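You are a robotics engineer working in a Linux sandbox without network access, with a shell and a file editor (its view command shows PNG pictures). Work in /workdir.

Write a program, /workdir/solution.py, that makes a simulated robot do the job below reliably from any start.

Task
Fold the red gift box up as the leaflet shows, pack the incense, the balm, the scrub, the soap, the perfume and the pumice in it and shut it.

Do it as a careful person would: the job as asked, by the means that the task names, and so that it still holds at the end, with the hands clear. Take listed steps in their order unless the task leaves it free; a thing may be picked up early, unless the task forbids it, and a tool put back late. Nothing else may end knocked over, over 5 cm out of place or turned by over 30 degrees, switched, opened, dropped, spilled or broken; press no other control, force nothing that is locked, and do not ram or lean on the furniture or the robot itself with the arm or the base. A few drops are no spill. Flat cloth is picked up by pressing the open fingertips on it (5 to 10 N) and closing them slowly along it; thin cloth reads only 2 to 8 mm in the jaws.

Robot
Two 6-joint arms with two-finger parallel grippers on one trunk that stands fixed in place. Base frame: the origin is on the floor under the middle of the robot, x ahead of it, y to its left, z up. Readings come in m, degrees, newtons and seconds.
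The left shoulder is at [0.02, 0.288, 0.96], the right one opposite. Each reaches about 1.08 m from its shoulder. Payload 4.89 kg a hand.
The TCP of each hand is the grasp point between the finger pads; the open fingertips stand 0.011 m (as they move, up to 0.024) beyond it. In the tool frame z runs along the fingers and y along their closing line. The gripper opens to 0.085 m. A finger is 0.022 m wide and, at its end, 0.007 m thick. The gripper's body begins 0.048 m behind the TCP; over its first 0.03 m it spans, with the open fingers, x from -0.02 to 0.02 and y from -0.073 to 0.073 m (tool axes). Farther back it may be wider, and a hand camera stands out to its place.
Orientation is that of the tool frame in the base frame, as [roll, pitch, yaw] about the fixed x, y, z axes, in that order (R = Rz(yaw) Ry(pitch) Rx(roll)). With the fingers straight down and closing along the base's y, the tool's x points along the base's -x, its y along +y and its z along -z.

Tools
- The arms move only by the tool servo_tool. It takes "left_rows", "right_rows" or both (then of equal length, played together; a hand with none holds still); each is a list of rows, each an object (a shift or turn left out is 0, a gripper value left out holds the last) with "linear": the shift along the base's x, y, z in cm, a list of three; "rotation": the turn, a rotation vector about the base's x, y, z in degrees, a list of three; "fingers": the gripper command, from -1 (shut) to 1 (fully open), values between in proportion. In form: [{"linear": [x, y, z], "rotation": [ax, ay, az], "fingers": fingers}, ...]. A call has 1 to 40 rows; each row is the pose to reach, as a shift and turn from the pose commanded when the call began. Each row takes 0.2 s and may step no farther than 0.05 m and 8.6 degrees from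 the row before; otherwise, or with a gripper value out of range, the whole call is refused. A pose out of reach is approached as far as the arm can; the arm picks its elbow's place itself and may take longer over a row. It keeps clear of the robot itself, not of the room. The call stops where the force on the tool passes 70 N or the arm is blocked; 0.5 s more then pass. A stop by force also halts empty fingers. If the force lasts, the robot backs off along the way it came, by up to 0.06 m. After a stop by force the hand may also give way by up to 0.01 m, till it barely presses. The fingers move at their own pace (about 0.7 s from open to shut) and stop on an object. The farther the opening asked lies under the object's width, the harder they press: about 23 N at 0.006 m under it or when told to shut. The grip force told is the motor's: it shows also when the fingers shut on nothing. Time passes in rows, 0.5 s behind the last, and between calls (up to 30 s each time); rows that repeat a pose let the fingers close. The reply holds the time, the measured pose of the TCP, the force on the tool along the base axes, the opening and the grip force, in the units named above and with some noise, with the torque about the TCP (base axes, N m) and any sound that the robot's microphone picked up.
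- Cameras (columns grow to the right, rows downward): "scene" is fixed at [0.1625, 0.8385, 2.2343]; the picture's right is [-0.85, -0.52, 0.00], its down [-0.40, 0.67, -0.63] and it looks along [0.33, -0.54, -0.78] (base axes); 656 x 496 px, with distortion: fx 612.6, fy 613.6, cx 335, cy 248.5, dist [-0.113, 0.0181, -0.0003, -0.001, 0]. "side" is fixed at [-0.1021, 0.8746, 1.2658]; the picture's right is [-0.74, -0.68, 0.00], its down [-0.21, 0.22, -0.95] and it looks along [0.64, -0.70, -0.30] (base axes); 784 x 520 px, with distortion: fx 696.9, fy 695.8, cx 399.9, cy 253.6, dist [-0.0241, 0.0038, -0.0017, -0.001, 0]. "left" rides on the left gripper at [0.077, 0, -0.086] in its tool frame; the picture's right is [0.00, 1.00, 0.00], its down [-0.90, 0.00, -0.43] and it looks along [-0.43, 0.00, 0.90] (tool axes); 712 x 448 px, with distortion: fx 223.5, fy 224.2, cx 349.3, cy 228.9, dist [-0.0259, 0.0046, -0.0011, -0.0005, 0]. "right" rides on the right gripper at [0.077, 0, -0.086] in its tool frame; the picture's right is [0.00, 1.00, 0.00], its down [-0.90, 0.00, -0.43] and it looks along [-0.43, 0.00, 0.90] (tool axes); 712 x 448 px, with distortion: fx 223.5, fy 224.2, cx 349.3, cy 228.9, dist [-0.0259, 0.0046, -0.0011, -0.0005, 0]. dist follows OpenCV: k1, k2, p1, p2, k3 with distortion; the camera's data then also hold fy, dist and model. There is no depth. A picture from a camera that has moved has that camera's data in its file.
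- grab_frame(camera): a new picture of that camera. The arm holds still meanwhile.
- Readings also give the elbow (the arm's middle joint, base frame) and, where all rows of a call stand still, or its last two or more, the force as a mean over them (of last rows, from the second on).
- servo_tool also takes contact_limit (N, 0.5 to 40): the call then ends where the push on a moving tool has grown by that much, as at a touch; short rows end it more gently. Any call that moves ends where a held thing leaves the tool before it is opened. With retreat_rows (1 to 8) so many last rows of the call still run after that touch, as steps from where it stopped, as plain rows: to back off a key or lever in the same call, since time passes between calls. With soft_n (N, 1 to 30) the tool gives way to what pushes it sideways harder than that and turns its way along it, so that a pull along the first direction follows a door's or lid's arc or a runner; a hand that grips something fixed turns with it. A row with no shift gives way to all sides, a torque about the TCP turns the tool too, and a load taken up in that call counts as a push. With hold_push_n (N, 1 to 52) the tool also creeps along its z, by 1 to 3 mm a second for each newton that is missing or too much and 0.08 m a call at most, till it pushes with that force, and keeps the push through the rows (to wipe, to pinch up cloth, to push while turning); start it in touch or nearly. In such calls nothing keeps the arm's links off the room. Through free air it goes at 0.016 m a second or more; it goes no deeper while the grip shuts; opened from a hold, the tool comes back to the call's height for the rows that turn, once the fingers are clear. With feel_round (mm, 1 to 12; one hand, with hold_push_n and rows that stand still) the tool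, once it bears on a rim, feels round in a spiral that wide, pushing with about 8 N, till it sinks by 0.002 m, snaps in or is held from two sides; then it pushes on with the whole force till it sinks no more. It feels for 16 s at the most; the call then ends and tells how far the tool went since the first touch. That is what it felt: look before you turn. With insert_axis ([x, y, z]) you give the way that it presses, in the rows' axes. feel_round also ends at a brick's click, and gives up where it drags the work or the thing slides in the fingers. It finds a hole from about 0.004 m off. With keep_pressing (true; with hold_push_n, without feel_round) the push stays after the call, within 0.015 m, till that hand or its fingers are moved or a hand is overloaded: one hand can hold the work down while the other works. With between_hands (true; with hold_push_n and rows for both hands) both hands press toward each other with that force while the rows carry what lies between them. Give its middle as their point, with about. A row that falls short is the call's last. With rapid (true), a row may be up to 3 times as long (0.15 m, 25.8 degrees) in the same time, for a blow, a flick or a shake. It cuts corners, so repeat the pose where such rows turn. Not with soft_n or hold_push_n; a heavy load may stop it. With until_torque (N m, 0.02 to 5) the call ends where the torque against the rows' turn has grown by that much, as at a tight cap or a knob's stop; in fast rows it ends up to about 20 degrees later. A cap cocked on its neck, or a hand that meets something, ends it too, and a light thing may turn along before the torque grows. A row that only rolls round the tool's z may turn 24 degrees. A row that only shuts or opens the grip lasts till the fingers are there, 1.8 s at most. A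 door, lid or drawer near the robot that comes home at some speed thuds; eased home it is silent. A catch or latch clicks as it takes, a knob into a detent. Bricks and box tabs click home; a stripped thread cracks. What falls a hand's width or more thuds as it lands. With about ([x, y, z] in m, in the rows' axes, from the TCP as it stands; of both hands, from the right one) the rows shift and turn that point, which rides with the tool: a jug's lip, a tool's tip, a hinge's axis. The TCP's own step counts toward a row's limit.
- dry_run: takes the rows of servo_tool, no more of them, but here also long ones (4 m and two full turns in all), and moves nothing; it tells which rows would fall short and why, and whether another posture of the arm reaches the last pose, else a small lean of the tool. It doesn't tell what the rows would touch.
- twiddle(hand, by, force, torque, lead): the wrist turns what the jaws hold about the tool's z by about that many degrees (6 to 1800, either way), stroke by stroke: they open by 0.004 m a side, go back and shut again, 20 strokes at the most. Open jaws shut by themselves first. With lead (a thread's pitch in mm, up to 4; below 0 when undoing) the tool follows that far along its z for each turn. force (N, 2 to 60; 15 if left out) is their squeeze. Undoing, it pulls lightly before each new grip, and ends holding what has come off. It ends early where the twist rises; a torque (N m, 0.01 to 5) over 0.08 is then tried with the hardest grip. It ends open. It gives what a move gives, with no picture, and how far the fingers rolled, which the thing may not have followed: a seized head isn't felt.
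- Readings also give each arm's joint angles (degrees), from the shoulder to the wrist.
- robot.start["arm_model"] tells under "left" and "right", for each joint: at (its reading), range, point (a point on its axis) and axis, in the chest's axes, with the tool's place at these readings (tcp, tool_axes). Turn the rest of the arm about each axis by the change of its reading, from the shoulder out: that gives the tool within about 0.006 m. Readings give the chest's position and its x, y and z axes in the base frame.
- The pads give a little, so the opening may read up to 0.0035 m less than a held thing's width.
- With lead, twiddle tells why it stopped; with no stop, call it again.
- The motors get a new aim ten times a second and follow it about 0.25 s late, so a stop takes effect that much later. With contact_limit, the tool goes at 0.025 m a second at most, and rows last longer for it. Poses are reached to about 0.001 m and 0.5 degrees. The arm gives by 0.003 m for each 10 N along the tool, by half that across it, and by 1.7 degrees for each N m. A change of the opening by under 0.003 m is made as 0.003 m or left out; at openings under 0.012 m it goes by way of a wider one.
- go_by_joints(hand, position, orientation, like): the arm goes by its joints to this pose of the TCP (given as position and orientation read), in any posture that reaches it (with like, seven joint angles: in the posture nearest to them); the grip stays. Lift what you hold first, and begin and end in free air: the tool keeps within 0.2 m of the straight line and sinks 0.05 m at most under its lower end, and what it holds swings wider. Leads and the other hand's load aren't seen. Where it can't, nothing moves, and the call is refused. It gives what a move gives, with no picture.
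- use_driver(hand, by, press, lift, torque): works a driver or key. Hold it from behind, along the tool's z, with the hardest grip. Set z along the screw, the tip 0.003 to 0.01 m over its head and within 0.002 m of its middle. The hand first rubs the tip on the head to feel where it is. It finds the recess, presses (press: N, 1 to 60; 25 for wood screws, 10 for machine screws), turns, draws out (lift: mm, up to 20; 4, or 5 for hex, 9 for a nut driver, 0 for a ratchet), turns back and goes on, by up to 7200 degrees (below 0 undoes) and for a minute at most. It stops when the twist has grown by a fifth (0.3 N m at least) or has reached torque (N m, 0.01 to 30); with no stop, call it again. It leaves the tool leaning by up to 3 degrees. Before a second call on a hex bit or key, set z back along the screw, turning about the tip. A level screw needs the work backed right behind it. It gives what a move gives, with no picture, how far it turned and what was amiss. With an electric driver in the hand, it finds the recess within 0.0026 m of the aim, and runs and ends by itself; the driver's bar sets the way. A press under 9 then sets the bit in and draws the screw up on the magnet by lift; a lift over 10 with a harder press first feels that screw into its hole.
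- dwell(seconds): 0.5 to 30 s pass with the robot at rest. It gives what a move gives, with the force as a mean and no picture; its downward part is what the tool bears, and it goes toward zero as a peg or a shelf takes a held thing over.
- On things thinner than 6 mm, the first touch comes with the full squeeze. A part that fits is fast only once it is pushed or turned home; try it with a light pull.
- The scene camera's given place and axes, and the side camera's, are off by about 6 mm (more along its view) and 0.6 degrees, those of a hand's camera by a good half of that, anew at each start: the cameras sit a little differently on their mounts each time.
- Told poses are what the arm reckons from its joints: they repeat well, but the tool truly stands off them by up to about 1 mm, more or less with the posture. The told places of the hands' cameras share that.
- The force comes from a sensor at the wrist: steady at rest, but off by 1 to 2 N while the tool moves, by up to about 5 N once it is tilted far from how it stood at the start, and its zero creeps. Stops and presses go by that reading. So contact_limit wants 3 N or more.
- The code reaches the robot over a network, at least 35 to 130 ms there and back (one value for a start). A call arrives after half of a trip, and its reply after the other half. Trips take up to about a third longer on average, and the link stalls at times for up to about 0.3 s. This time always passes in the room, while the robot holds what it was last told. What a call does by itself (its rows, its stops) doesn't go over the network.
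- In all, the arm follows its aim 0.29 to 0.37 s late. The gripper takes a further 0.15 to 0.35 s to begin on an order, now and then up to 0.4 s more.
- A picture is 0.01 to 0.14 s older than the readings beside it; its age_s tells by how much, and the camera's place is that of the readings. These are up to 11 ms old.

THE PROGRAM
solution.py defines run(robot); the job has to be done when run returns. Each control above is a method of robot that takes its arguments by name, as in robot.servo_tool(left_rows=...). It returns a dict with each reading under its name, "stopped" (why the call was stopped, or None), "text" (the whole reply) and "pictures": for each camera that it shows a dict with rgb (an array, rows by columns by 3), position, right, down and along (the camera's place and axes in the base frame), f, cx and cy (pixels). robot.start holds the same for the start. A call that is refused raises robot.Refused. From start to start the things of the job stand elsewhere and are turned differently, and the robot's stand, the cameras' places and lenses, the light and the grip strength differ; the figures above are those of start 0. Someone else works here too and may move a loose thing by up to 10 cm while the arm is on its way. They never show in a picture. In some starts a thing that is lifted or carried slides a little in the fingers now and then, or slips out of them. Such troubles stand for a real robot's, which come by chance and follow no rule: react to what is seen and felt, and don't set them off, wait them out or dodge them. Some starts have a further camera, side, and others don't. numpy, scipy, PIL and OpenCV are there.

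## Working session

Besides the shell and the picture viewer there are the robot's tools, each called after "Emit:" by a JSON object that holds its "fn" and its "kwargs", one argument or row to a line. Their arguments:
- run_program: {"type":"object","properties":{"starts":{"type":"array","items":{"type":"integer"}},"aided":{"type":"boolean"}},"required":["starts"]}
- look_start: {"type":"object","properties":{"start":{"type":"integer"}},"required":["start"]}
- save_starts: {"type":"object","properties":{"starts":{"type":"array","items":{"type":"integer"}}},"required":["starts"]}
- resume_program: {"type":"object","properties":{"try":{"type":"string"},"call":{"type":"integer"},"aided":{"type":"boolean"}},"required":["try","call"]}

Start 0 reads:
time: 0.0
left_position: [0.5441, 0.1346, 1.0344]
left_orientation: [-179.9, 0.0, -179.9]
left_ft_force: [0.0, 0.0, 0.0]
left_ft_torque: [0.0, 0.0, 0.0]
left_opening: 0.0851
left_finger_force: 0.0
left_joint angles: [16.7, 9.1, 0.0, 96.2, 105.3, 90.0, 16.8]
left_elbow: [0.123, 0.3939, 1.38]
right_position: [0.593, -0.3452, 1.0014]
right_orientation: [-180.0, -0.1, -180.0]
right_ft_force: [0.0, 0.0, 0.0]
right_ft_torque: [0.0, 0.0, 0.0]
right_opening: 0.0851
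right_finger_force: 0.0
right_joint angles: [-6.4, 7.4, 0.0, 103.2, 110.5, 90.0, -6.5]
right_elbow: [0.1149, -0.4188, 1.3809]
chest position: [-0.0, -0.0, 0.9601]
chest axes: [[1.0, 0.0, 0.0], [0.0, 1.0, 0.0], [0.0, 0.0, 1.0]]
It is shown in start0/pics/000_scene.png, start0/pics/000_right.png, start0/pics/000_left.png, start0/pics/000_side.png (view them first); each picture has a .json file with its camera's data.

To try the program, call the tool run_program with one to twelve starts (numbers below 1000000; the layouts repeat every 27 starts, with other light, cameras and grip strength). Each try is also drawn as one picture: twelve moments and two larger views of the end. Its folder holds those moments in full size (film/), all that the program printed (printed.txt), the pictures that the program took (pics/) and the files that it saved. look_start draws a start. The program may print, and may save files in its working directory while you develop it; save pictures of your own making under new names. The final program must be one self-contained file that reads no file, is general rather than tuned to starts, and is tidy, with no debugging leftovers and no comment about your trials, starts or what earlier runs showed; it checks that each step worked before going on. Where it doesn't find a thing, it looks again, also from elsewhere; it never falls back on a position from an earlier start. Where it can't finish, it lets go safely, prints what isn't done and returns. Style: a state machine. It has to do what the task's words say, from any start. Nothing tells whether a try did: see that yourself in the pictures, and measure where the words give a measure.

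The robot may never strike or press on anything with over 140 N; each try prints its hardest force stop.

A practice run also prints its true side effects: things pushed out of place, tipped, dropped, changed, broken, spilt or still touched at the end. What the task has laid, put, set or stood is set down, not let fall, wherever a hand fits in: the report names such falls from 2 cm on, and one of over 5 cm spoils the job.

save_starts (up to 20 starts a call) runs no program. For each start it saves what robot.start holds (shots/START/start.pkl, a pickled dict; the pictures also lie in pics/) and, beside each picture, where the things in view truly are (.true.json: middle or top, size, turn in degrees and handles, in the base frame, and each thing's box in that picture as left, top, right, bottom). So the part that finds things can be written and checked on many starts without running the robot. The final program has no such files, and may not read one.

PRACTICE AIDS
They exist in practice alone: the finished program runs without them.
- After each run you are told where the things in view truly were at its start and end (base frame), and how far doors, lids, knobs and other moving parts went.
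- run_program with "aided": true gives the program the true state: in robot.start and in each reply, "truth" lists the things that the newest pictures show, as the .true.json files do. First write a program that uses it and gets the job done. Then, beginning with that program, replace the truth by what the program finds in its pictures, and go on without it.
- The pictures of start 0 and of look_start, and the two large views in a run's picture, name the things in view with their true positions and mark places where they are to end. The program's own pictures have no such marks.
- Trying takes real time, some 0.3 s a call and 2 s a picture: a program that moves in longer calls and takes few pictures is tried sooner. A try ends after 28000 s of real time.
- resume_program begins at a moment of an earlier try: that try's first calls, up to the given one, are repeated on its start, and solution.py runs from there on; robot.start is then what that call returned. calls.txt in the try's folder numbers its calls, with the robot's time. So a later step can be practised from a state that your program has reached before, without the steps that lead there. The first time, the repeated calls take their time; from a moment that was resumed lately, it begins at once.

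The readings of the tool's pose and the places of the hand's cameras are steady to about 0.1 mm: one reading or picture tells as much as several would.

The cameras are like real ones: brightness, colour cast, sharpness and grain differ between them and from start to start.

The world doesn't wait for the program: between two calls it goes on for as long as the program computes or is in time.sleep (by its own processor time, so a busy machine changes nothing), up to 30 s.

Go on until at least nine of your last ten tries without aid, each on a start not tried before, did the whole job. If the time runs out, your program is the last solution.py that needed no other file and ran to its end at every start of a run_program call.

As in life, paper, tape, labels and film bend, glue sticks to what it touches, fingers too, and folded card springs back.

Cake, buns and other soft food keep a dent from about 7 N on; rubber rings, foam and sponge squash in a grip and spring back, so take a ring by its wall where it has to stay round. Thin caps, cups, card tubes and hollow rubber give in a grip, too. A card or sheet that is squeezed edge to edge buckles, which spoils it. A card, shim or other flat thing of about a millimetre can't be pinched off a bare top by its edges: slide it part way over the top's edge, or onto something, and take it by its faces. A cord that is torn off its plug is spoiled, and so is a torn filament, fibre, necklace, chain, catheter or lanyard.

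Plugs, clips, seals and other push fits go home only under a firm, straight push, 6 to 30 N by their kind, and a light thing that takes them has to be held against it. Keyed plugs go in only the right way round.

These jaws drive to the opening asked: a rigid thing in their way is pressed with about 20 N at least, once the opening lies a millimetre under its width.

```bash
cd /workdir && ls -laR . | head -50 && nproc && free -g && python3 -c "import numpy, scipy, cv2, PIL; print(numpy.__version__, scipy.__version__, cv2.__version__, PIL.__version__)"; python3 --version; pip list 2>/dev/null
```

```text
.:
total 16
drwxr-xr-x  4 agent agent 4096 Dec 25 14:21 .
drwxr-xr-x 22 root  root  4096 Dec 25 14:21 ..
drwxr-xr-x  2 agent agent 4096 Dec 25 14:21 pics
drwxr-xr-x  3 agent agent 4096 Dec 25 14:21 start0

./pics:
total 8
drwxr-xr-x 2 agent agent 4096 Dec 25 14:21 .
drwxr-xr-x 4 agent agent 4096 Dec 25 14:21 ..

./start0:
total 12
drwxr-xr-x 3 agent agent 4096 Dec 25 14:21 .
drwxr-xr-x 4 agent agent 4096 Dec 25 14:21 ..
drwxr-xr-x 2 agent agent 4096 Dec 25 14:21 pics

./start0/pics:
total 1816
drwxr-xr-x 2 agent agent   4096 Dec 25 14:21 .
drwxr-xr-x 3 agent agent   4096 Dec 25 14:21 ..
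-rw-r--r-- 1 agent agent    275 Jan  1  1970 000_left.json
-rw-r--r-- 1 agent agent 389898 Jan  1  1970 000_left.png
-rw-r--r-- 1 agent agent    274 Jan  1  1970 000_right.json
-rw-r--r-- 1 agent agent 425743 Jan  1  1970 000_right.png
-rw-r--r-- 1 agent agent    276 Jan  1  1970 000_scene.json
-rw-r--r-- 1 agent agent 419003 Jan  1  1970 000_scene.png
-rw-r--r-- 1 agent agent    279 Jan  1  1970 000_side.json
-rw-r--r-- 1 agent agent 591160 Jan  1  1970 000_side.png
2
               total        used        free      shared  buff/cache   available
Mem:               3           0           3           0           0           3
Swap:              0           0           0
2.3.5 1.16.1 4.12.0 12.3.0
Python 3.13.15
```

View /workdir/start0/pics/000_scene.png

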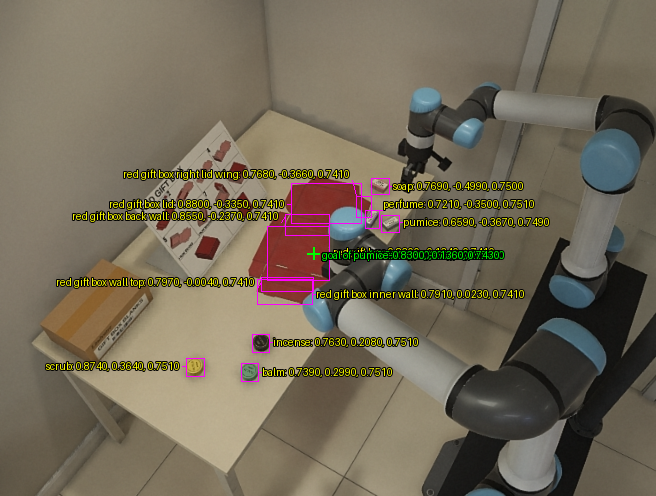

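View /workdir/start0/pics/000_right.png

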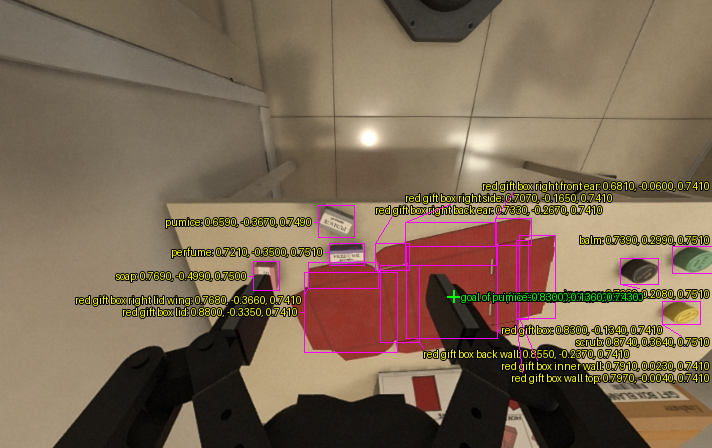

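View /workdir/start0/pics/000_left.png

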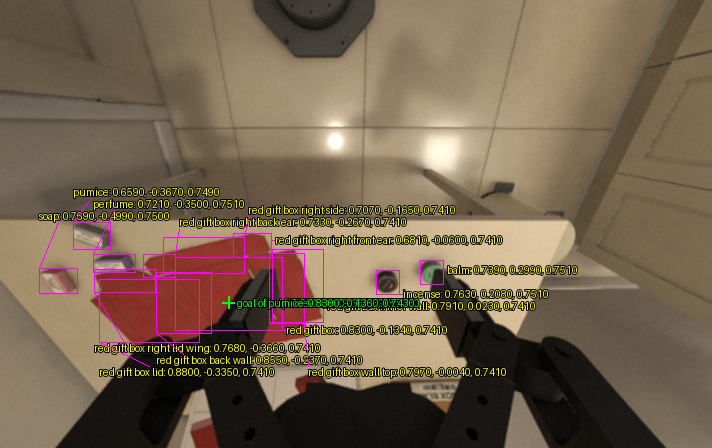

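View /workdir/start0/pics/000_side.png

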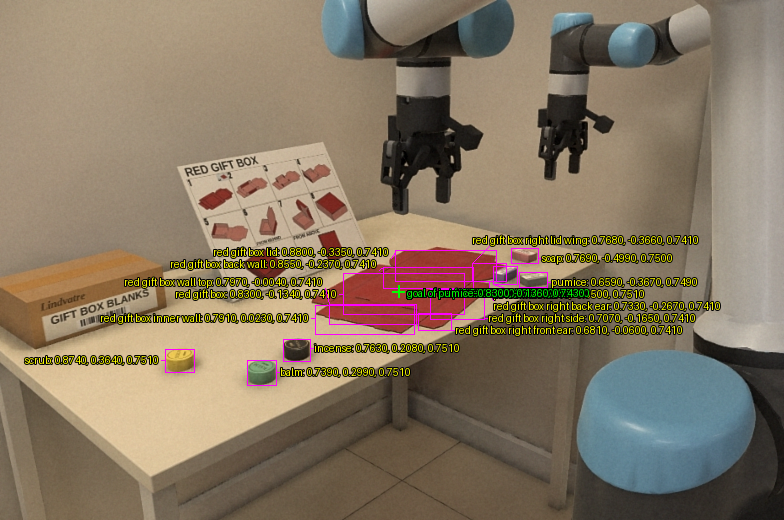

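Emit:
{"fn": "save_starts", "kwargs": {
  "starts": [0,1,2,3,4,5,6,7,8,9,10,11,12,13,14,15,16,17,18,19]
}}

```text
shots/0: start.pkl, pics/000_scene.true.json, pics/000_right.true.json, pics/000_left.true.json, pics/000_side.true.json
shots/1: start.pkl, pics/000_scene.true.json, pics/000_right.true.json, pics/000_left.true.json, pics/000_side.true.json
shots/2: start.pkl, pics/000_scene.true.json, pics/000_right.true.json, pics/000_left.true.json, pics/000_side.true.json
shots/3: start.pkl, pics/000_scene.true.json, pics/000_right.true.json, pics/000_left.true.json, pics/000_side.true.json
shots/4: start.pkl, pics/000_scene.true.json, pics/000_right.true.json, pics/000_left.true.json, pics/000_side.true.json
shots/5: start.pkl, pics/000_scene.true.json, pics/000_right.true.json, pics/000_left.true.json, pics/000_side.true.json
shots/6: start.pkl, pics/000_scene.true.json, pics/000_right.true.json, pics/000_left.true.json, pics/000_side.true.json
shots/7: start.pkl, pics/000_scene.true.json, pics/000_right.true.json, pics/000_left.true.json, pics/000_side.true.json
shots/8: start.pkl, pics/000_scene.true.json, pics/000_right.true.json, pics/000_left.true.json, pics/000_side.true.json
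shots/9: start.pkl, pics/000_scene.true.json, pics/000_right.true.json, pics/000_left.true.json, pics/000_side.true.json
shots/10: start.pkl, pics/000_scene.true.json, pics/000_right.true.json, pics/000_left.true.json, pics/000_side.true.json
shots/11: start.pkl, pics/000_scene.true.json, pics/000_right.true.json, pics/000_left.true.json, pics/000_side.true.json
shots/12: start.pkl, pics/000_scene.true.json, pics/000_right.true.json, pics/000_left.true.json, pics/000_side.true.json
shots/13: start.pkl, pics/000_scene.true.json, pics/000_right.true.json, pics/000_left.true.json, pics/000_side.true.json
shots/14: start.pkl, pics/000_scene.true.json, pics/000_right.true.json, pics/000_left.true.json, pics/000_side.true.json
shots/15: start.pkl, pics/000_scene.true.json, pics/000_right.true.json, pics/000_left.true.json, pics/000_side.true.json
shots/16: start.pkl, pics/000_scene.true.json, pics/000_right.true.json, pics/000_left.true.json, pics/000_side.true.json
shots/17: start.pkl, pics/000_scene.true.json, pics/000_right.true.json, pics/000_left.true.json, pics/000_side.true.json
shots/18: start.pkl, pics/000_scene.true.json, pics/000_right.true.json, pics/000_left.true.json, pics/000_side.true.json
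shots/19: start.pkl, pics/000_scene.true.json, pics/000_right.true.json, pics/000_left.true.json, pics/000_side.true.json
```

```bash
cd /workdir && cat start0/pics/*.json
```

```text
{"position": [0.4672, 0.135, 1.1208], "right": [-0.001, 1.0, -0.0012], "down": [0.9022, 0.0015, 0.4313], "along": [0.4313, -0.0007, -0.9022], "f": 223.5, "cx": 349.3, "cy": 228.9, "fy": 224.2, "dist": [-0.0259, 0.0046, -0.0011, -0.0005, 0], "model": "radial", "age_s": 0.036}{"position": [0.516, -0.345, 1.0878], "right": [-0.0005, 1.0, 0.0004], "down": [0.9031, 0.0003, 0.4295], "along": [0.4295, 0.0006, -0.9031], "f": 223.5, "cx": 349.3, "cy": 228.9, "fy": 224.2, "dist": [-0.0259, 0.0046, -0.0011, -0.0005, 0], "model": "radial", "age_s": 0.046}{"position": [0.1625, 0.8385, 2.2343], "right": [-0.855, -0.5186, 0.0], "down": [-0.4037, 0.6656, -0.6277], "along": [0.3255, -0.5367, -0.7785], "f": 612.6, "cx": 335.0, "cy": 248.5, "fy": 613.6, "dist": [-0.113, 0.0181, -0.0003, -0.001, 0], "model": "radial", "age_s": 0.077}{"position": [-0.1021, 0.8746, 1.2658], "right": [-0.7364, -0.6765, 0.0], "down": [-0.2053, 0.2235, -0.9528], "along": [0.6446, -0.7017, -0.3035], "f": 696.9, "cx": 399.9, "cy": 253.6, "fy": 695.8, "dist": [-0.0241, 0.0038, -0.0017, -0.001, 0], "model": "radial", "age_s": 0.073}
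```

```bash
cd /workdir && ls shots/0 shots/0/pics && cat shots/0/pics/000_scene.true.json; echo; cat shots/0/pics/000_right.true.json; python3 -c "
import pickle
d=pickle.load(open('shots/0/start.pkl','rb'))
for k,v in d.items():
    if k=='pictures':
        for c,p in v.items(): print(c,{a:(b.shape if hasattr(b,'shape') else b) for a,b in p.items()})
    else: print(k,':',v)
"
```

```text
shots/0:
pics
start.pkl

shots/0/pics:
000_left.json
000_left.png
000_left.true.json
000_right.json
000_right.png
000_right.true.json
000_scene.json
000_scene.png
000_scene.true.json
000_side.json
000_side.png
000_side.true.json
{"time_s": 0.0, "things": [{"name": "red gift box", "centre": [0.83, -0.134, 0.741], "size": [0.203, 0.163, 0.003], "yaw": -166.0, "tilt": 0, "foot_top_z": [0.74, 0.743], "box": [267, 226, 329, 280]}, {"name": "incense", "centre": [0.763, 0.208, 0.751], "size": [0.045, 0.045, 0.022], "yaw": 153.0, "tilt": 0, "foot_top_z": [0.74, 0.762], "box": [252, 334, 269, 352]}, {"name": "red gift box inside", "top": [0.83, -0.136, 0.743], "size": [0.176, 0.126], "yaw": -166.0}, {"name": "balm", "centre": [0.739, 0.299, 0.751], "size": [0.045, 0.045, 0.022], "yaw": 5.0, "tilt": 0, "foot_top_z": [0.74, 0.762], "box": [241, 363, 258, 381]}, {"name": "scrub", "centre": [0.874, 0.364, 0.751], "size": [0.045, 0.045, 0.022], "yaw": -40.0, "tilt": 0, "foot_top_z": [0.74, 0.762], "box": [186, 358, 204, 376]}, {"name": "soap", "centre": [0.769, -0.499, 0.75], "size": [0.052, 0.036, 0.02], "yaw": -3.0, "tilt": 0, "foot_top_z": [0.74, 0.76], "box": [371, 178, 389, 194]}, {"name": "perfume", "centre": [0.721, -0.35, 0.751], "size": [0.058, 0.028, 0.022], "yaw": 93.0, "tilt": 0, "foot_top_z": [0.74, 0.762], "box": [365, 210, 379, 228]}, {"name": "pumice", "centre": [0.659, -0.367, 0.749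], "size": [0.05, 0.034, 0.019], "yaw": -114.0, "tilt": 0, "foot_top_z": [0.74, 0.759], "box": [381, 215, 399, 232]}, {"name": "red gift box right back ear", "centre": [0.733, -0.267, 0.741], "handles": [[0.742, -0.287, 0.741]], "moves": "turns", "axis": [-0.97, -0.24, 0.0], "pivot": [0.726, -0.241, 0.741], "now": 0.0, "shut_open": [90.0, 0.0]}, {"name": "red gift box right lid wing", "centre": [0.768, -0.366, 0.741], "handles": [[0.757, -0.381, 0.741]], "moves": "turns", "axis": [-0.24, 0.97, 0.0], "pivot": [0.786, -0.359, 0.741], "now": 0.0, "shut_open": [90.0, 0.0], "box": [356, 196, 371, 217]}, {"name": "red gift box right side", "centre": [0.707, -0.165, 0.741], "moves": "turns", "axis": [-0.24, 0.97, 0.0], "pivot": [0.731, -0.159, 0.741], "now": 0.0, "shut_open": [90.0, 0.0]}, {"name": "red gift box right front ear", "centre": [0.681, -0.06, 0.741], "handles": [[0.68, -0.037, 0.741]], "moves": "turns", "axis": [0.97, 0.24, 0.0], "pivot": [0.688, -0.089, 0.741], "now": -0.0, "shut_open": [90.0, 0.0]}, {"name": "red gift box back wall", "centre": [0.855, -0.237, 0.741], "moves": "turns", "axis": [-0.97, -0.24, 0.0], "pivot": [0.849, -0.213, 0.741], "now": -0.0, "shut_open": [90.0, 0.0], "box": [285, 214, 329, 235]}, {"name": "red gift box lid", "centre": [0.88, -0.335, 0.741], "moves": "turns", "axis": [-0.97, -0.24, 0.0], "pivot": [0.861, -0.261, 0.741], "now": 0.0, "shut_open": [90.0, 0.0], "box": [291, 183, 361, 223]}, {"name": "red gift box inner wall", "centre": [0.791, 0.023, 0.741], "handles": [[0.787, 0.038, 0.741]], "moves": "turns", "axis": [0.97, 0.24, 0.0], "pivot": [0.796, -0.001, 0.741], "now": -0.0, "shut_open": [90.0, 0.0], "box": [257, 279, 312, 304]}, {"name": "red gift box wall top", "centre": [0.797, -0.004, 0.741], "moves": "turns", "axis": [0.97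, 0.24, 0.0], "pivot": [0.798, -0.007, 0.741], "now": -0.0, "shut_open": [90.0, 0.0], "box": [261, 277, 313, 291]}]}
{"time_s": 0.0, "things": [{"name": "red gift box", "centre": [0.83, -0.134, 0.741], "size": [0.203, 0.163, 0.003], "yaw": -166.0, "tilt": 0, "foot_top_z": [0.74, 0.743], "box": [406, 246, 497, 338]}, {"name": "incense", "centre": [0.763, 0.208, 0.751], "size": [0.045, 0.045, 0.022], "yaw": 153.0, "tilt": 0, "foot_top_z": [0.74, 0.762], "box": [620, 258, 658, 284]}, {"name": "red gift box inside", "top": [0.83, -0.136, 0.743], "size": [0.176, 0.126], "yaw": -166.0}, {"name": "balm", "centre": [0.739, 0.299, 0.751], "size": [0.045, 0.045, 0.022], "yaw": 5.0, "tilt": 0, "foot_top_z": [0.74, 0.762], "box": [672, 246, 713, 273]}, {"name": "scrub", "centre": [0.874, 0.364, 0.751], "size": [0.045, 0.045, 0.022], "yaw": -40.0, "tilt": 0, "foot_top_z": [0.74, 0.762], "box": [662, 301, 700, 324]}, {"name": "soap", "centre": [0.769, -0.499, 0.75], "size": [0.052, 0.036, 0.02], "yaw": -3.0, "tilt": 0, "foot_top_z": [0.74, 0.76], "box": [253, 261, 279, 290]}, {"name": "perfume", "centre": [0.721, -0.35, 0.751], "size": [0.058, 0.028, 0.022], "yaw": 93.0, "tilt": 0, "foot_top_z": [0.74, 0.762], "box": [329, 243, 364, 265]}, {"name": "pumice", "centre": [0.659, -0.367, 0.749], "size": [0.05, 0.034, 0.019], "yaw": -114.0, "tilt": 0, "foot_top_z": [0.74, 0.759], "box": [318, 205, 354, 237]}, {"name": "red gift box right back ear", "centre": [0.733, -0.267, 0.741], "handles": [[0.742, -0.287, 0.741]], "moves": "turns", "axis": [-0.97, -0.24, 0.0], "pivot": [0.726, -0.241, 0.741], "now": 0.0, "shut_open": [90.0, 0.0], "box": [375, 243, 409, 270]}, {"name": "red gift box right lid wing", "centre": [0.768, -0.366, 0.741], "handles": [[0.757, -0.381, 0.741]], "moves": "turns",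 "axis": [-0.24, 0.97, 0.0], "pivot": [0.786, -0.359, 0.741], "now": 0.0, "shut_open": [90.0, 0.0], "box": [308, 262, 378, 288]}, {"name": "red gift box right side", "centre": [0.707, -0.165, 0.741], "moves": "turns", "axis": [-0.24, 0.97, 0.0], "pivot": [0.731, -0.159, 0.741], "now": 0.0, "shut_open": [90.0, 0.0], "box": [405, 222, 496, 265]}, {"name": "red gift box right front ear", "centre": [0.681, -0.06, 0.741], "handles": [[0.68, -0.037, 0.741]], "moves": "turns", "axis": [0.97, 0.24, 0.0], "pivot": [0.688, -0.089, 0.741], "now": -0.0, "shut_open": [90.0, 0.0], "box": [495, 218, 531, 245]}, {"name": "red gift box back wall", "centre": [0.855, -0.237, 0.741], "moves": "turns", "axis": [-0.97, -0.24, 0.0], "pivot": [0.849, -0.213, 0.741], "now": -0.0, "shut_open": [90.0, 0.0], "box": [380, 265, 419, 342]}, {"name": "red gift box lid", "centre": [0.88, -0.335, 0.741], "moves": "turns", "axis": [-0.97, -0.24, 0.0], "pivot": [0.861, -0.261, 0.741], "now": 0.0, "shut_open": [90.0, 0.0], "box": [304, 272, 397, 352]}, {"name": "red gift box inner wall", "centre": [0.791, 0.023, 0.741], "handles": [[0.787, 0.038, 0.741]], "moves": "turns", "axis": [0.97, 0.24, 0.0], "pivot": [0.796, -0.001, 0.741], "now": -0.0, "shut_open": [90.0, 0.0], "box": [519, 235, 555, 318]}, {"name": "red gift box wall top", "centre": [0.797, -0.004, 0.741], "moves": "turns", "axis": [0.97, 0.24, 0.0], "pivot": [0.798, -0.007, 0.741], "now": -0.0, "shut_open": [90.0, 0.0], "box": [516, 240, 528, 319]}]}stopped : None
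text : time: 0.0
left_position: [0.5441, 0.1346, 1.0344]
left_orientation: [-179.9, 0.0, -179.9]
left_ft_force: [0.0, 0.0, 0.0]
left_ft_torque: [0.0, 0.0, 0.0]
left_opening: 0.0851
left_finger_force: 0.0
left_joint angles: [16.7, 9.1, 0.0, 96.2, 105.3, 90.0, 16.8]
left_elbow: [0.123, 0.3939, 1.38]
right_position: [0.593, -0.3452, 1.0014]
right_orientation: [-180.0, -0.1, -180.0]
right_ft_force: [0.0, 0.0, 0.0]
right_ft_torque: [0.0, 0.0, 0.0]
right_opening: 0.0851
right_finger_force: 0.0
right_joint angles: [-6.4, 7.4, 0.0, 103.2, 110.5, 90.0, -6.5]
right_elbow: [0.1149, -0.4188, 1.3809]
chest position: [-0.0, -0.0, 0.9601]
chest axes: [[1.0, 0.0, 0.0], [0.0, 1.0, 0.0], [0.0, 0.0, 1.0]]
time : 0.0
left_position : [0.5441, 0.1346, 1.0344]
left_orientation : [-179.9, 0.0, -179.9]
left_ft_force : [0.0, 0.0, 0.0]
left_ft_torque : [0.0, 0.0, 0.0]
left_opening : 0.0851
left_finger_force : 0.0
left_joint angles : [16.7, 9.1, 0.0, 96.2, 105.3, 90.0, 16.8]
left_elbow : [0.123, 0.3939, 1.38]
right_position : [0.593, -0.3452, 1.0014]
right_orientation : [-180.0, -0.1, -180.0]
right_ft_force : [0.0, 0.0, 0.0]
right_ft_torque : [0.0, 0.0, 0.0]
right_opening : 0.0851
right_finger_force : 0.0
right_joint angles : [-6.4, 7.4, 0.0, 103.2, 110.5, 90.0, -6.5]
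right_elbow : [0.1149, -0.4188, 1.3809]
chest position : [-0.0, -0.0, 0.9601]
chest axes : [[1.0, 0.0, 0.0], [0.0, 1.0, 0.0], [0.0, 0.0, 1.0]]
scene {'position': (3,), 'right': (3,), 'down': (3,), 'along': (3,), 'f': 612.6, 'cx': 335.0, 'cy': 248.5, 'fy': 613.6, 'dist': (5,), 'model': 'radial', 'age_s': 0.077, 'rgb': (496, 656, 3)}
right {'position': (3,), 'right': (3,), 'down': (3,), 'along': (3,), 'f': 223.5, 'cx': 349.3, 'cy': 228.9, 'fy': 224.2, 'dist': (5,), 'model': 'radial', 'age_s': 0.046, 'rgb': (448, 712, 3)}
left {'position': (3,), 'right': (3,), 'down': (3,), 'along': (3,), 'f': 223.5, 'cx': 349.3, 'cy': 228.9, 'fy': 224.2, 'dist': (5,), 'model': 'radial', 'age_s': 0.036, 'rgb': (448, 712, 3)}
side {'position': (3,), 'right': (3,), 'down': (3,), 'along': (3,), 'f': 696.9, 'cx': 399.9, 'cy': 253.6, 'fy': 695.8, 'dist': (5,), 'model': 'radial', 'age_s': 0.073, 'rgb': (520, 784, 3)}
arm_model : {'left': {'at': [16.71, 9.12, 0.0, 96.16, 105.33, 89.96, 16.78], 'range': [[-170.0, 170.0], [-95.0, 112.0], [0.0, 0.0], [2.0, 164.0], [-66.0, 273.0], [-170.0, 170.0], [-175.0, 175.0]], 'point': [[0.06, 0.42, 0.0], [0.0203, 0.2878, 0.0], [0.0203, 0.2878, 0.0], [0.1225, 0.3939, 0.4196], [0.4847, 0.2852, 0.3163], [0.4482, 0.1635, 0.3163], [0.544, 0.1347, 0.2164]], 'axis': [[0.0, 0.0, -1.0], [0.2876, 0.9578, 0.0], [0.0, 0.0, 0.0], [0.2876, 0.9578, 0.0], [-0.2876, -0.9578, 0.0], [0.9578, -0.2876, 0.0009], [-0.0007, 0.0009, 1.0]], 'slides': [False, False, False, False, False, False, False], 'tcp': [0.5441, 0.1346, 0.0744], 'tool_axes': [[-1.0, -0.0012, -0.0007], [-0.0012, 1.0, -0.0009], [0.0007, -0.0009, -1.0]]}, 'right': {'at': [-6.43, 7.37, 0.0, 103.2, 110.5, 90.0, -6.46], 'range': [[-170.0, 170.0], [-95.0, 112.0], [0.0, 0.0], [2.0, 164.0], [-66.0, 273.0], [-170.0, 170.0], [-175.0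, 175.0]], 'point': [[0.06, -0.42, 0.0], [0.0754, -0.2829, 0.0], [0.0754, -0.2829, 0.0], [0.115, -0.4191, 0.4215], [0.4797, -0.4602, 0.2838], [0.4939, -0.334, 0.2838], [0.5931, -0.3452, 0.1836]], 'axis': [[0.0, 0.0, 1.0], [0.1119, 0.9937, 0.0], [0.0, 0.0, 0.0], [0.1119, 0.9937, 0.0], [-0.1119, -0.9937, 0.0], [-0.9937, 0.1119, 0.0012], [-0.0012, 0.0001, -1.0]], 'slides': [False, False, False, False, False, False, False], 'tcp': [0.593, -0.3452, 0.0416], 'tool_axes': [[-1.0, -0.0007, 0.0012], [-0.0007, 1.0, 0.0001], [-0.0012, 0.0001, -1.0]]}}
```

Emit:
{"fn": "save_starts", "kwargs": {
  "starts": [20,21,22,23,24,25,26]
}}

```text
shots/20: start.pkl, pics/000_scene.true.json, pics/000_right.true.json, pics/000_left.true.json, pics/000_side.true.json
shots/21: start.pkl, pics/000_scene.true.json, pics/000_right.true.json, pics/000_left.true.json, pics/000_side.true.json
shots/22: start.pkl, pics/000_scene.true.json, pics/000_right.true.json, pics/000_left.true.json, pics/000_side.true.json
shots/23: start.pkl, pics/000_scene.true.json, pics/000_right.true.json, pics/000_left.true.json, pics/000_side.true.json
shots/24: start.pkl, pics/000_scene.true.json, pics/000_right.true.json, pics/000_left.true.json, pics/000_side.true.json
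shots/25: start.pkl, pics/000_scene.true.json, pics/000_right.true.json, pics/000_left.true.json, pics/000_side.true.json
shots/26: start.pkl, pics/000_scene.true.json, pics/000_right.true.json, pics/000_left.true.json, pics/000_side.true.json
```

```bash
cd /workdir && mkdir -p dev && cat > dev/montage.py <<'E'
import sys, cv2, numpy as np
def montage(files, cols, out, scale=1.0, labels=None, crop=None):
    ims=[]
    for i,f in enumerate(files):
        im=cv2.imread(f) if isinstance(f,str) else f
        if crop: im=im[crop[1]:crop[3],crop[0]:crop[2]]
        if scale!=1: im=cv2.resize(im,None,fx=scale,fy=scale,interpolation=cv2.INTER_AREA if scale<1 else cv2.INTER_CUBIC)
        im=im.copy()
        if labels: cv2.putText(im,str(labels[i]),(4,16),cv2.FONT_HERSHEY_SIMPLEX,0.55,(0,255,255),2)
        ims.append(im)
    h=max(i.shape[0] for i in ims); w=max(i.shape[1] for i in ims)
    rows=(len(ims)+cols-1)//cols
    M=np.zeros((rows*h,cols*w,3),np.uint8)
    for i,im in enumerate(ims):
        M[(i//cols)*h:(i//cols)*h+im.shape[0],(i%cols)*w:(i%cols)*w+im.shape[1]]=im
    cv2.imwrite(out,M)
E
python3 -c "
import sys; sys.path.insert(0,'dev')
from montage import *
montage([f'shots/{i}/pics/000_scene.png' for i in range(12)],4,'dev/m1.png',0.75,list(range(12)))
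montage([f'shots/{i}/pics/000_scene.png' for i in range(12,27)],4,'dev/m2.png',0.75,list(range(12,27)))
"
python3 - <<'E'
import json,glob
for s in range(27):
    T={}
    for f in glob.glob(f'/workdir/shots/{s}/pics/*.true.json'):
        for t in json.load(open(f))['things']: T[t['name']]=t
    b=T['red gift box']
    print(s,b['centre'],b['size'],b['yaw'],T['red gift box inside']['size'],[ (n,t['centre'][:2]) for n,t in T.items() if 'red gift' not in n])
E
```

```text
0 [0.83, -0.134, 0.741] [0.203, 0.163, 0.003] -166.0 [0.176, 0.126] [('incense', [0.763, 0.208]), ('balm', [0.739, 0.299]), ('scrub', [0.874, 0.364]), ('soap', [0.769, -0.499]), ('perfume', [0.721, -0.35]), ('pumice', [0.659, -0.367])]
1 [0.77, 0.031, 0.741] [0.203, 0.163, 0.003] -172.0 [0.176, 0.126] [('incense', [0.762, 0.383]), ('balm', [0.681, 0.305]), ('scrub', [1.013, 0.261]), ('soap', [0.747, -0.352]), ('perfume', [0.993, -0.294]), ('pumice', [0.806, -0.434])]
2 [0.779, 0.007, 0.741] [0.203, 0.163, 0.003] 177.0 [0.176, 0.126] [('incense', [0.77, 0.267]), ('balm', [0.898, 0.388]), ('scrub', [0.947, 0.276]), ('soap', [0.766, -0.461]), ('perfume', [0.832, -0.363]), ('pumice', [0.97, -0.352])]
3 [0.755, 0.047, 0.741] [0.203, 0.163, 0.003] -175.0 [0.176, 0.126] [('incense', [1.02, 0.349]), ('balm', [0.828, 0.366]), ('scrub', [0.908, 0.261]), ('soap', [0.93, -0.348]), ('perfume', [0.732, -0.415]), ('pumice', [0.83, -0.407])]
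4 [0.766, -0.008, 0.741] [0.203, 0.163, 0.003] -168.0 [0.176, 0.126] [('incense', [0.945, 0.393]), ('balm', [0.704, 0.368]), ('scrub', [0.882, 0.305]), ('soap', [0.675, -0.335]), ('perfume', [0.701, -0.469]), ('pumice', [0.936, -0.386])]
5 [0.772, -0.075, 0.741] [0.203, 0.163, 0.003] -179.0 [0.176, 0.126] [('incense', [0.772, 0.184]), ('balm', [0.659, 0.251]), ('scrub', [0.75, 0.316]), ('soap', [0.645, -0.472]), ('perfume', [0.742, -0.459]), ('pumice', [0.8, -0.557])]
6 [0.77, 0.029, 0.741] [0.203, 0.163, 0.003] -174.0 [0.176, 0.126] [('incense', [0.711, 0.275]), ('balm', [0.9, 0.316]), ('scrub', [0.995, 0.362]), ('soap', [0.997, -0.175]), ('perfume', [0.829, -0.348]), ('pumice', [0.94, -0.325])]
7 [0.815, -0.179, 0.741] [0.203, 0.163, 0.003] -166.0 [0.176, 0.126] [('incense', [0.722, 0.241]), ('balm', [0.836, 0.18]), ('scrub', [0.931, 0.117]), ('soap', [0.756, -0.56]), ('perfume', [0.921, -0.574]), ('pumice', [0.634, -0.37])]
8 [0.776, -0.087, 0.741] [0.203, 0.163, 0.003] -25.0 [0.176, 0.126] [('incense', [0.662, 0.143]), ('balm', [0.773, 0.338]), ('scrub', [0.951, 0.249]), ('soap', [0.876, -0.48]), ('perfume', [0.71, -0.438]), ('pumice', [0.873, -0.356])]
9 [0.806, -0.019, 0.741] [0.203, 0.163, 0.003] 150.0 [0.176, 0.126] [('incense', [0.683, 0.325]), ('balm', [0.983, 0.338]), ('scrub', [0.874, 0.262]), ('soap', [0.728, -0.485]), ('perfume', [0.627, -0.371]), ('pumice', [0.811, -0.415])]
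10 [0.757, -0.048, 0.741] [0.203, 0.163, 0.003] -178.0 [0.176, 0.126] [('incense', [0.99, 0.283]), ('balm', [0.769, 0.198]), ('scrub', [0.847, 0.362]), ('soap', [0.67, -0.426]), ('perfume', [0.789, -0.487]), ('pumice', [1.013, -0.375])]
11 [0.809, 0.114, 0.741] [0.203, 0.163, 0.003] 160.0 [0.176, 0.126] [('incense', [0.8, 0.36]), ('balm', [0.992, 0.28]), ('scrub', [0.861, 0.445]), ('soap', [0.78, -0.459]), ('perfume', [0.682, -0.259]), ('pumice', [0.942, -0.424])]
12 [0.79, 0.013, 0.741] [0.203, 0.163, 0.003] 172.0 [0.176, 0.126] [('incense', [0.667, 0.267]), ('balm', [0.867, 0.275]), ('scrub', [0.829, 0.376]), ('soap', [0.63, -0.366]), ('perfume', [0.947, -0.225]), ('pumice', [0.757, -0.391])]
13 [0.768, -0.119, 0.741] [0.203, 0.163, 0.003] 4.0 [0.176, 0.126] [('incense', [0.764, 0.436]), ('balm', [0.65, 0.372]), ('scrub', [0.877, 0.357]), ('soap', [0.632, -0.355]), ('perfume', [0.792, -0.351]), ('pumice', [1.004, -0.407])]
14 [0.785, 0.004, 0.741] [0.203, 0.163, 0.003] -169.0 [0.176, 0.126] [('incense', [0.863, 0.314]), ('balm', [0.695, 0.3]), ('scrub', [0.77, 0.268]), ('soap', [0.786, -0.415]), ('perfume', [0.651, -0.388]), ('pumice', [1.039, -0.283])]
15 [0.804, -0.008, 0.741] [0.203, 0.163, 0.003] 160.0 [0.176, 0.126] [('incense', [0.652, 0.295]), ('balm', [0.72, 0.403]), ('scrub', [0.858, 0.238]), ('soap', [0.764, -0.424]), ('perfume', [0.958, -0.438]), ('pumice', [0.958, -0.348]), ('door', [-0.05, -0.672])]
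16 [0.806, -0.034, 0.741] [0.203, 0.163, 0.003] -172.0 [0.176, 0.126] [('incense', [0.7, 0.209]), ('balm', [0.865, 0.267]), ('scrub', [0.914, 0.346]), ('soap', [0.721, -0.4]), ('perfume', [1.069, -0.38]), ('pumice', [0.657, -0.32])]
17 [0.777, 0.057, 0.741] [0.203, 0.163, 0.003] 171.0 [0.176, 0.126] [('incense', [0.783, 0.298]), ('balm', [0.981, 0.271]), ('scrub', [0.911, 0.31]), ('soap', [0.904, -0.351]), ('perfume', [0.716, -0.403]), ('pumice', [0.834, -0.347])]
18 [0.759, -0.079, 0.741] [0.203, 0.163, 0.003] 180.0 [0.176, 0.126] [('incense', [0.832, 0.234]), ('balm', [0.958, 0.229]), ('scrub', [0.768, 0.16]), ('soap', [0.728, -0.611]), ('perfume', [0.709, -0.472]), ('pumice', [0.809, -0.472])]
19 [0.827, 0.004, 0.741] [0.203, 0.163, 0.003] 166.0 [0.176, 0.126] [('incense', [0.992, 0.246]), ('balm', [0.643, 0.414]), ('scrub', [0.787, 0.406]), ('soap', [0.794, -0.378]), ('perfume', [0.871, -0.474]), ('pumice', [0.678, -0.383])]
20 [0.836, -0.113, 0.741] [0.203, 0.163, 0.003] 138.0 [0.176, 0.126] [('incense', [0.972, 0.343]), ('balm', [0.887, 0.324]), ('scrub', [0.757, 0.288]), ('soap', [0.857, -0.429]), ('perfume', [0.804, -0.508]), ('pumice', [1.029, -0.258])]
21 [0.784, 0.067, 0.741] [0.203, 0.163, 0.003] -166.0 [0.176, 0.126] [('incense', [0.75, 0.321]), ('balm', [0.901, 0.314]), ('scrub', [0.762, 0.442]), ('soap', [0.71, -0.313]), ('perfume', [0.839, -0.331]), ('pumice', [0.842, -0.442])]
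22 [0.747, -0.129, 0.741] [0.203, 0.163, 0.003] 147.0 [0.176, 0.126] [('incense', [0.851, 0.198]), ('balm', [0.672, 0.179]), ('scrub', [0.925, 0.093]), ('soap', [0.74, -0.522]), ('perfume', [0.867, -0.381]), ('pumice', [0.902, -0.523])]
23 [0.829, 0.105, 0.741] [0.203, 0.163, 0.003] 160.0 [0.176, 0.126] [('incense', [0.774, 0.347]), ('balm', [1.056, 0.421]), ('scrub', [0.963, 0.375]), ('soap', [0.788, -0.381]), ('perfume', [0.681, -0.384]), ('pumice', [0.759, -0.277])]
24 [0.795, 0.016, 0.741] [0.203, 0.163, 0.003] -178.0 [0.176, 0.126] [('incense', [0.791, 0.279]), ('balm', [0.696, 0.303]), ('scrub', [0.634, 0.177]), ('soap', [0.676, -0.51]), ('perfume', [0.621, -0.307]), ('pumice', [0.885, -0.464])]
25 [0.815, -0.097, 0.741] [0.203, 0.163, 0.003] 153.0 [0.176, 0.126] [('incense', [0.734, 0.22]), ('balm', [0.943, 0.264]), ('scrub', [0.929, 0.174]), ('soap', [0.99, -0.26]), ('perfume', [0.717, -0.54]), ('pumice', [0.895, -0.466])]
26 [0.796, 0.051, 0.741] [0.203, 0.163, 0.003] 159.0 [0.176, 0.126] [('incense', [0.664, 0.354]), ('balm', [1.012, 0.282]), ('scrub', [0.922, 0.271]), ('soap', [0.677, -0.453]), ('perfume', [0.943, -0.284]), ('pumice', [0.791, -0.333])]
```

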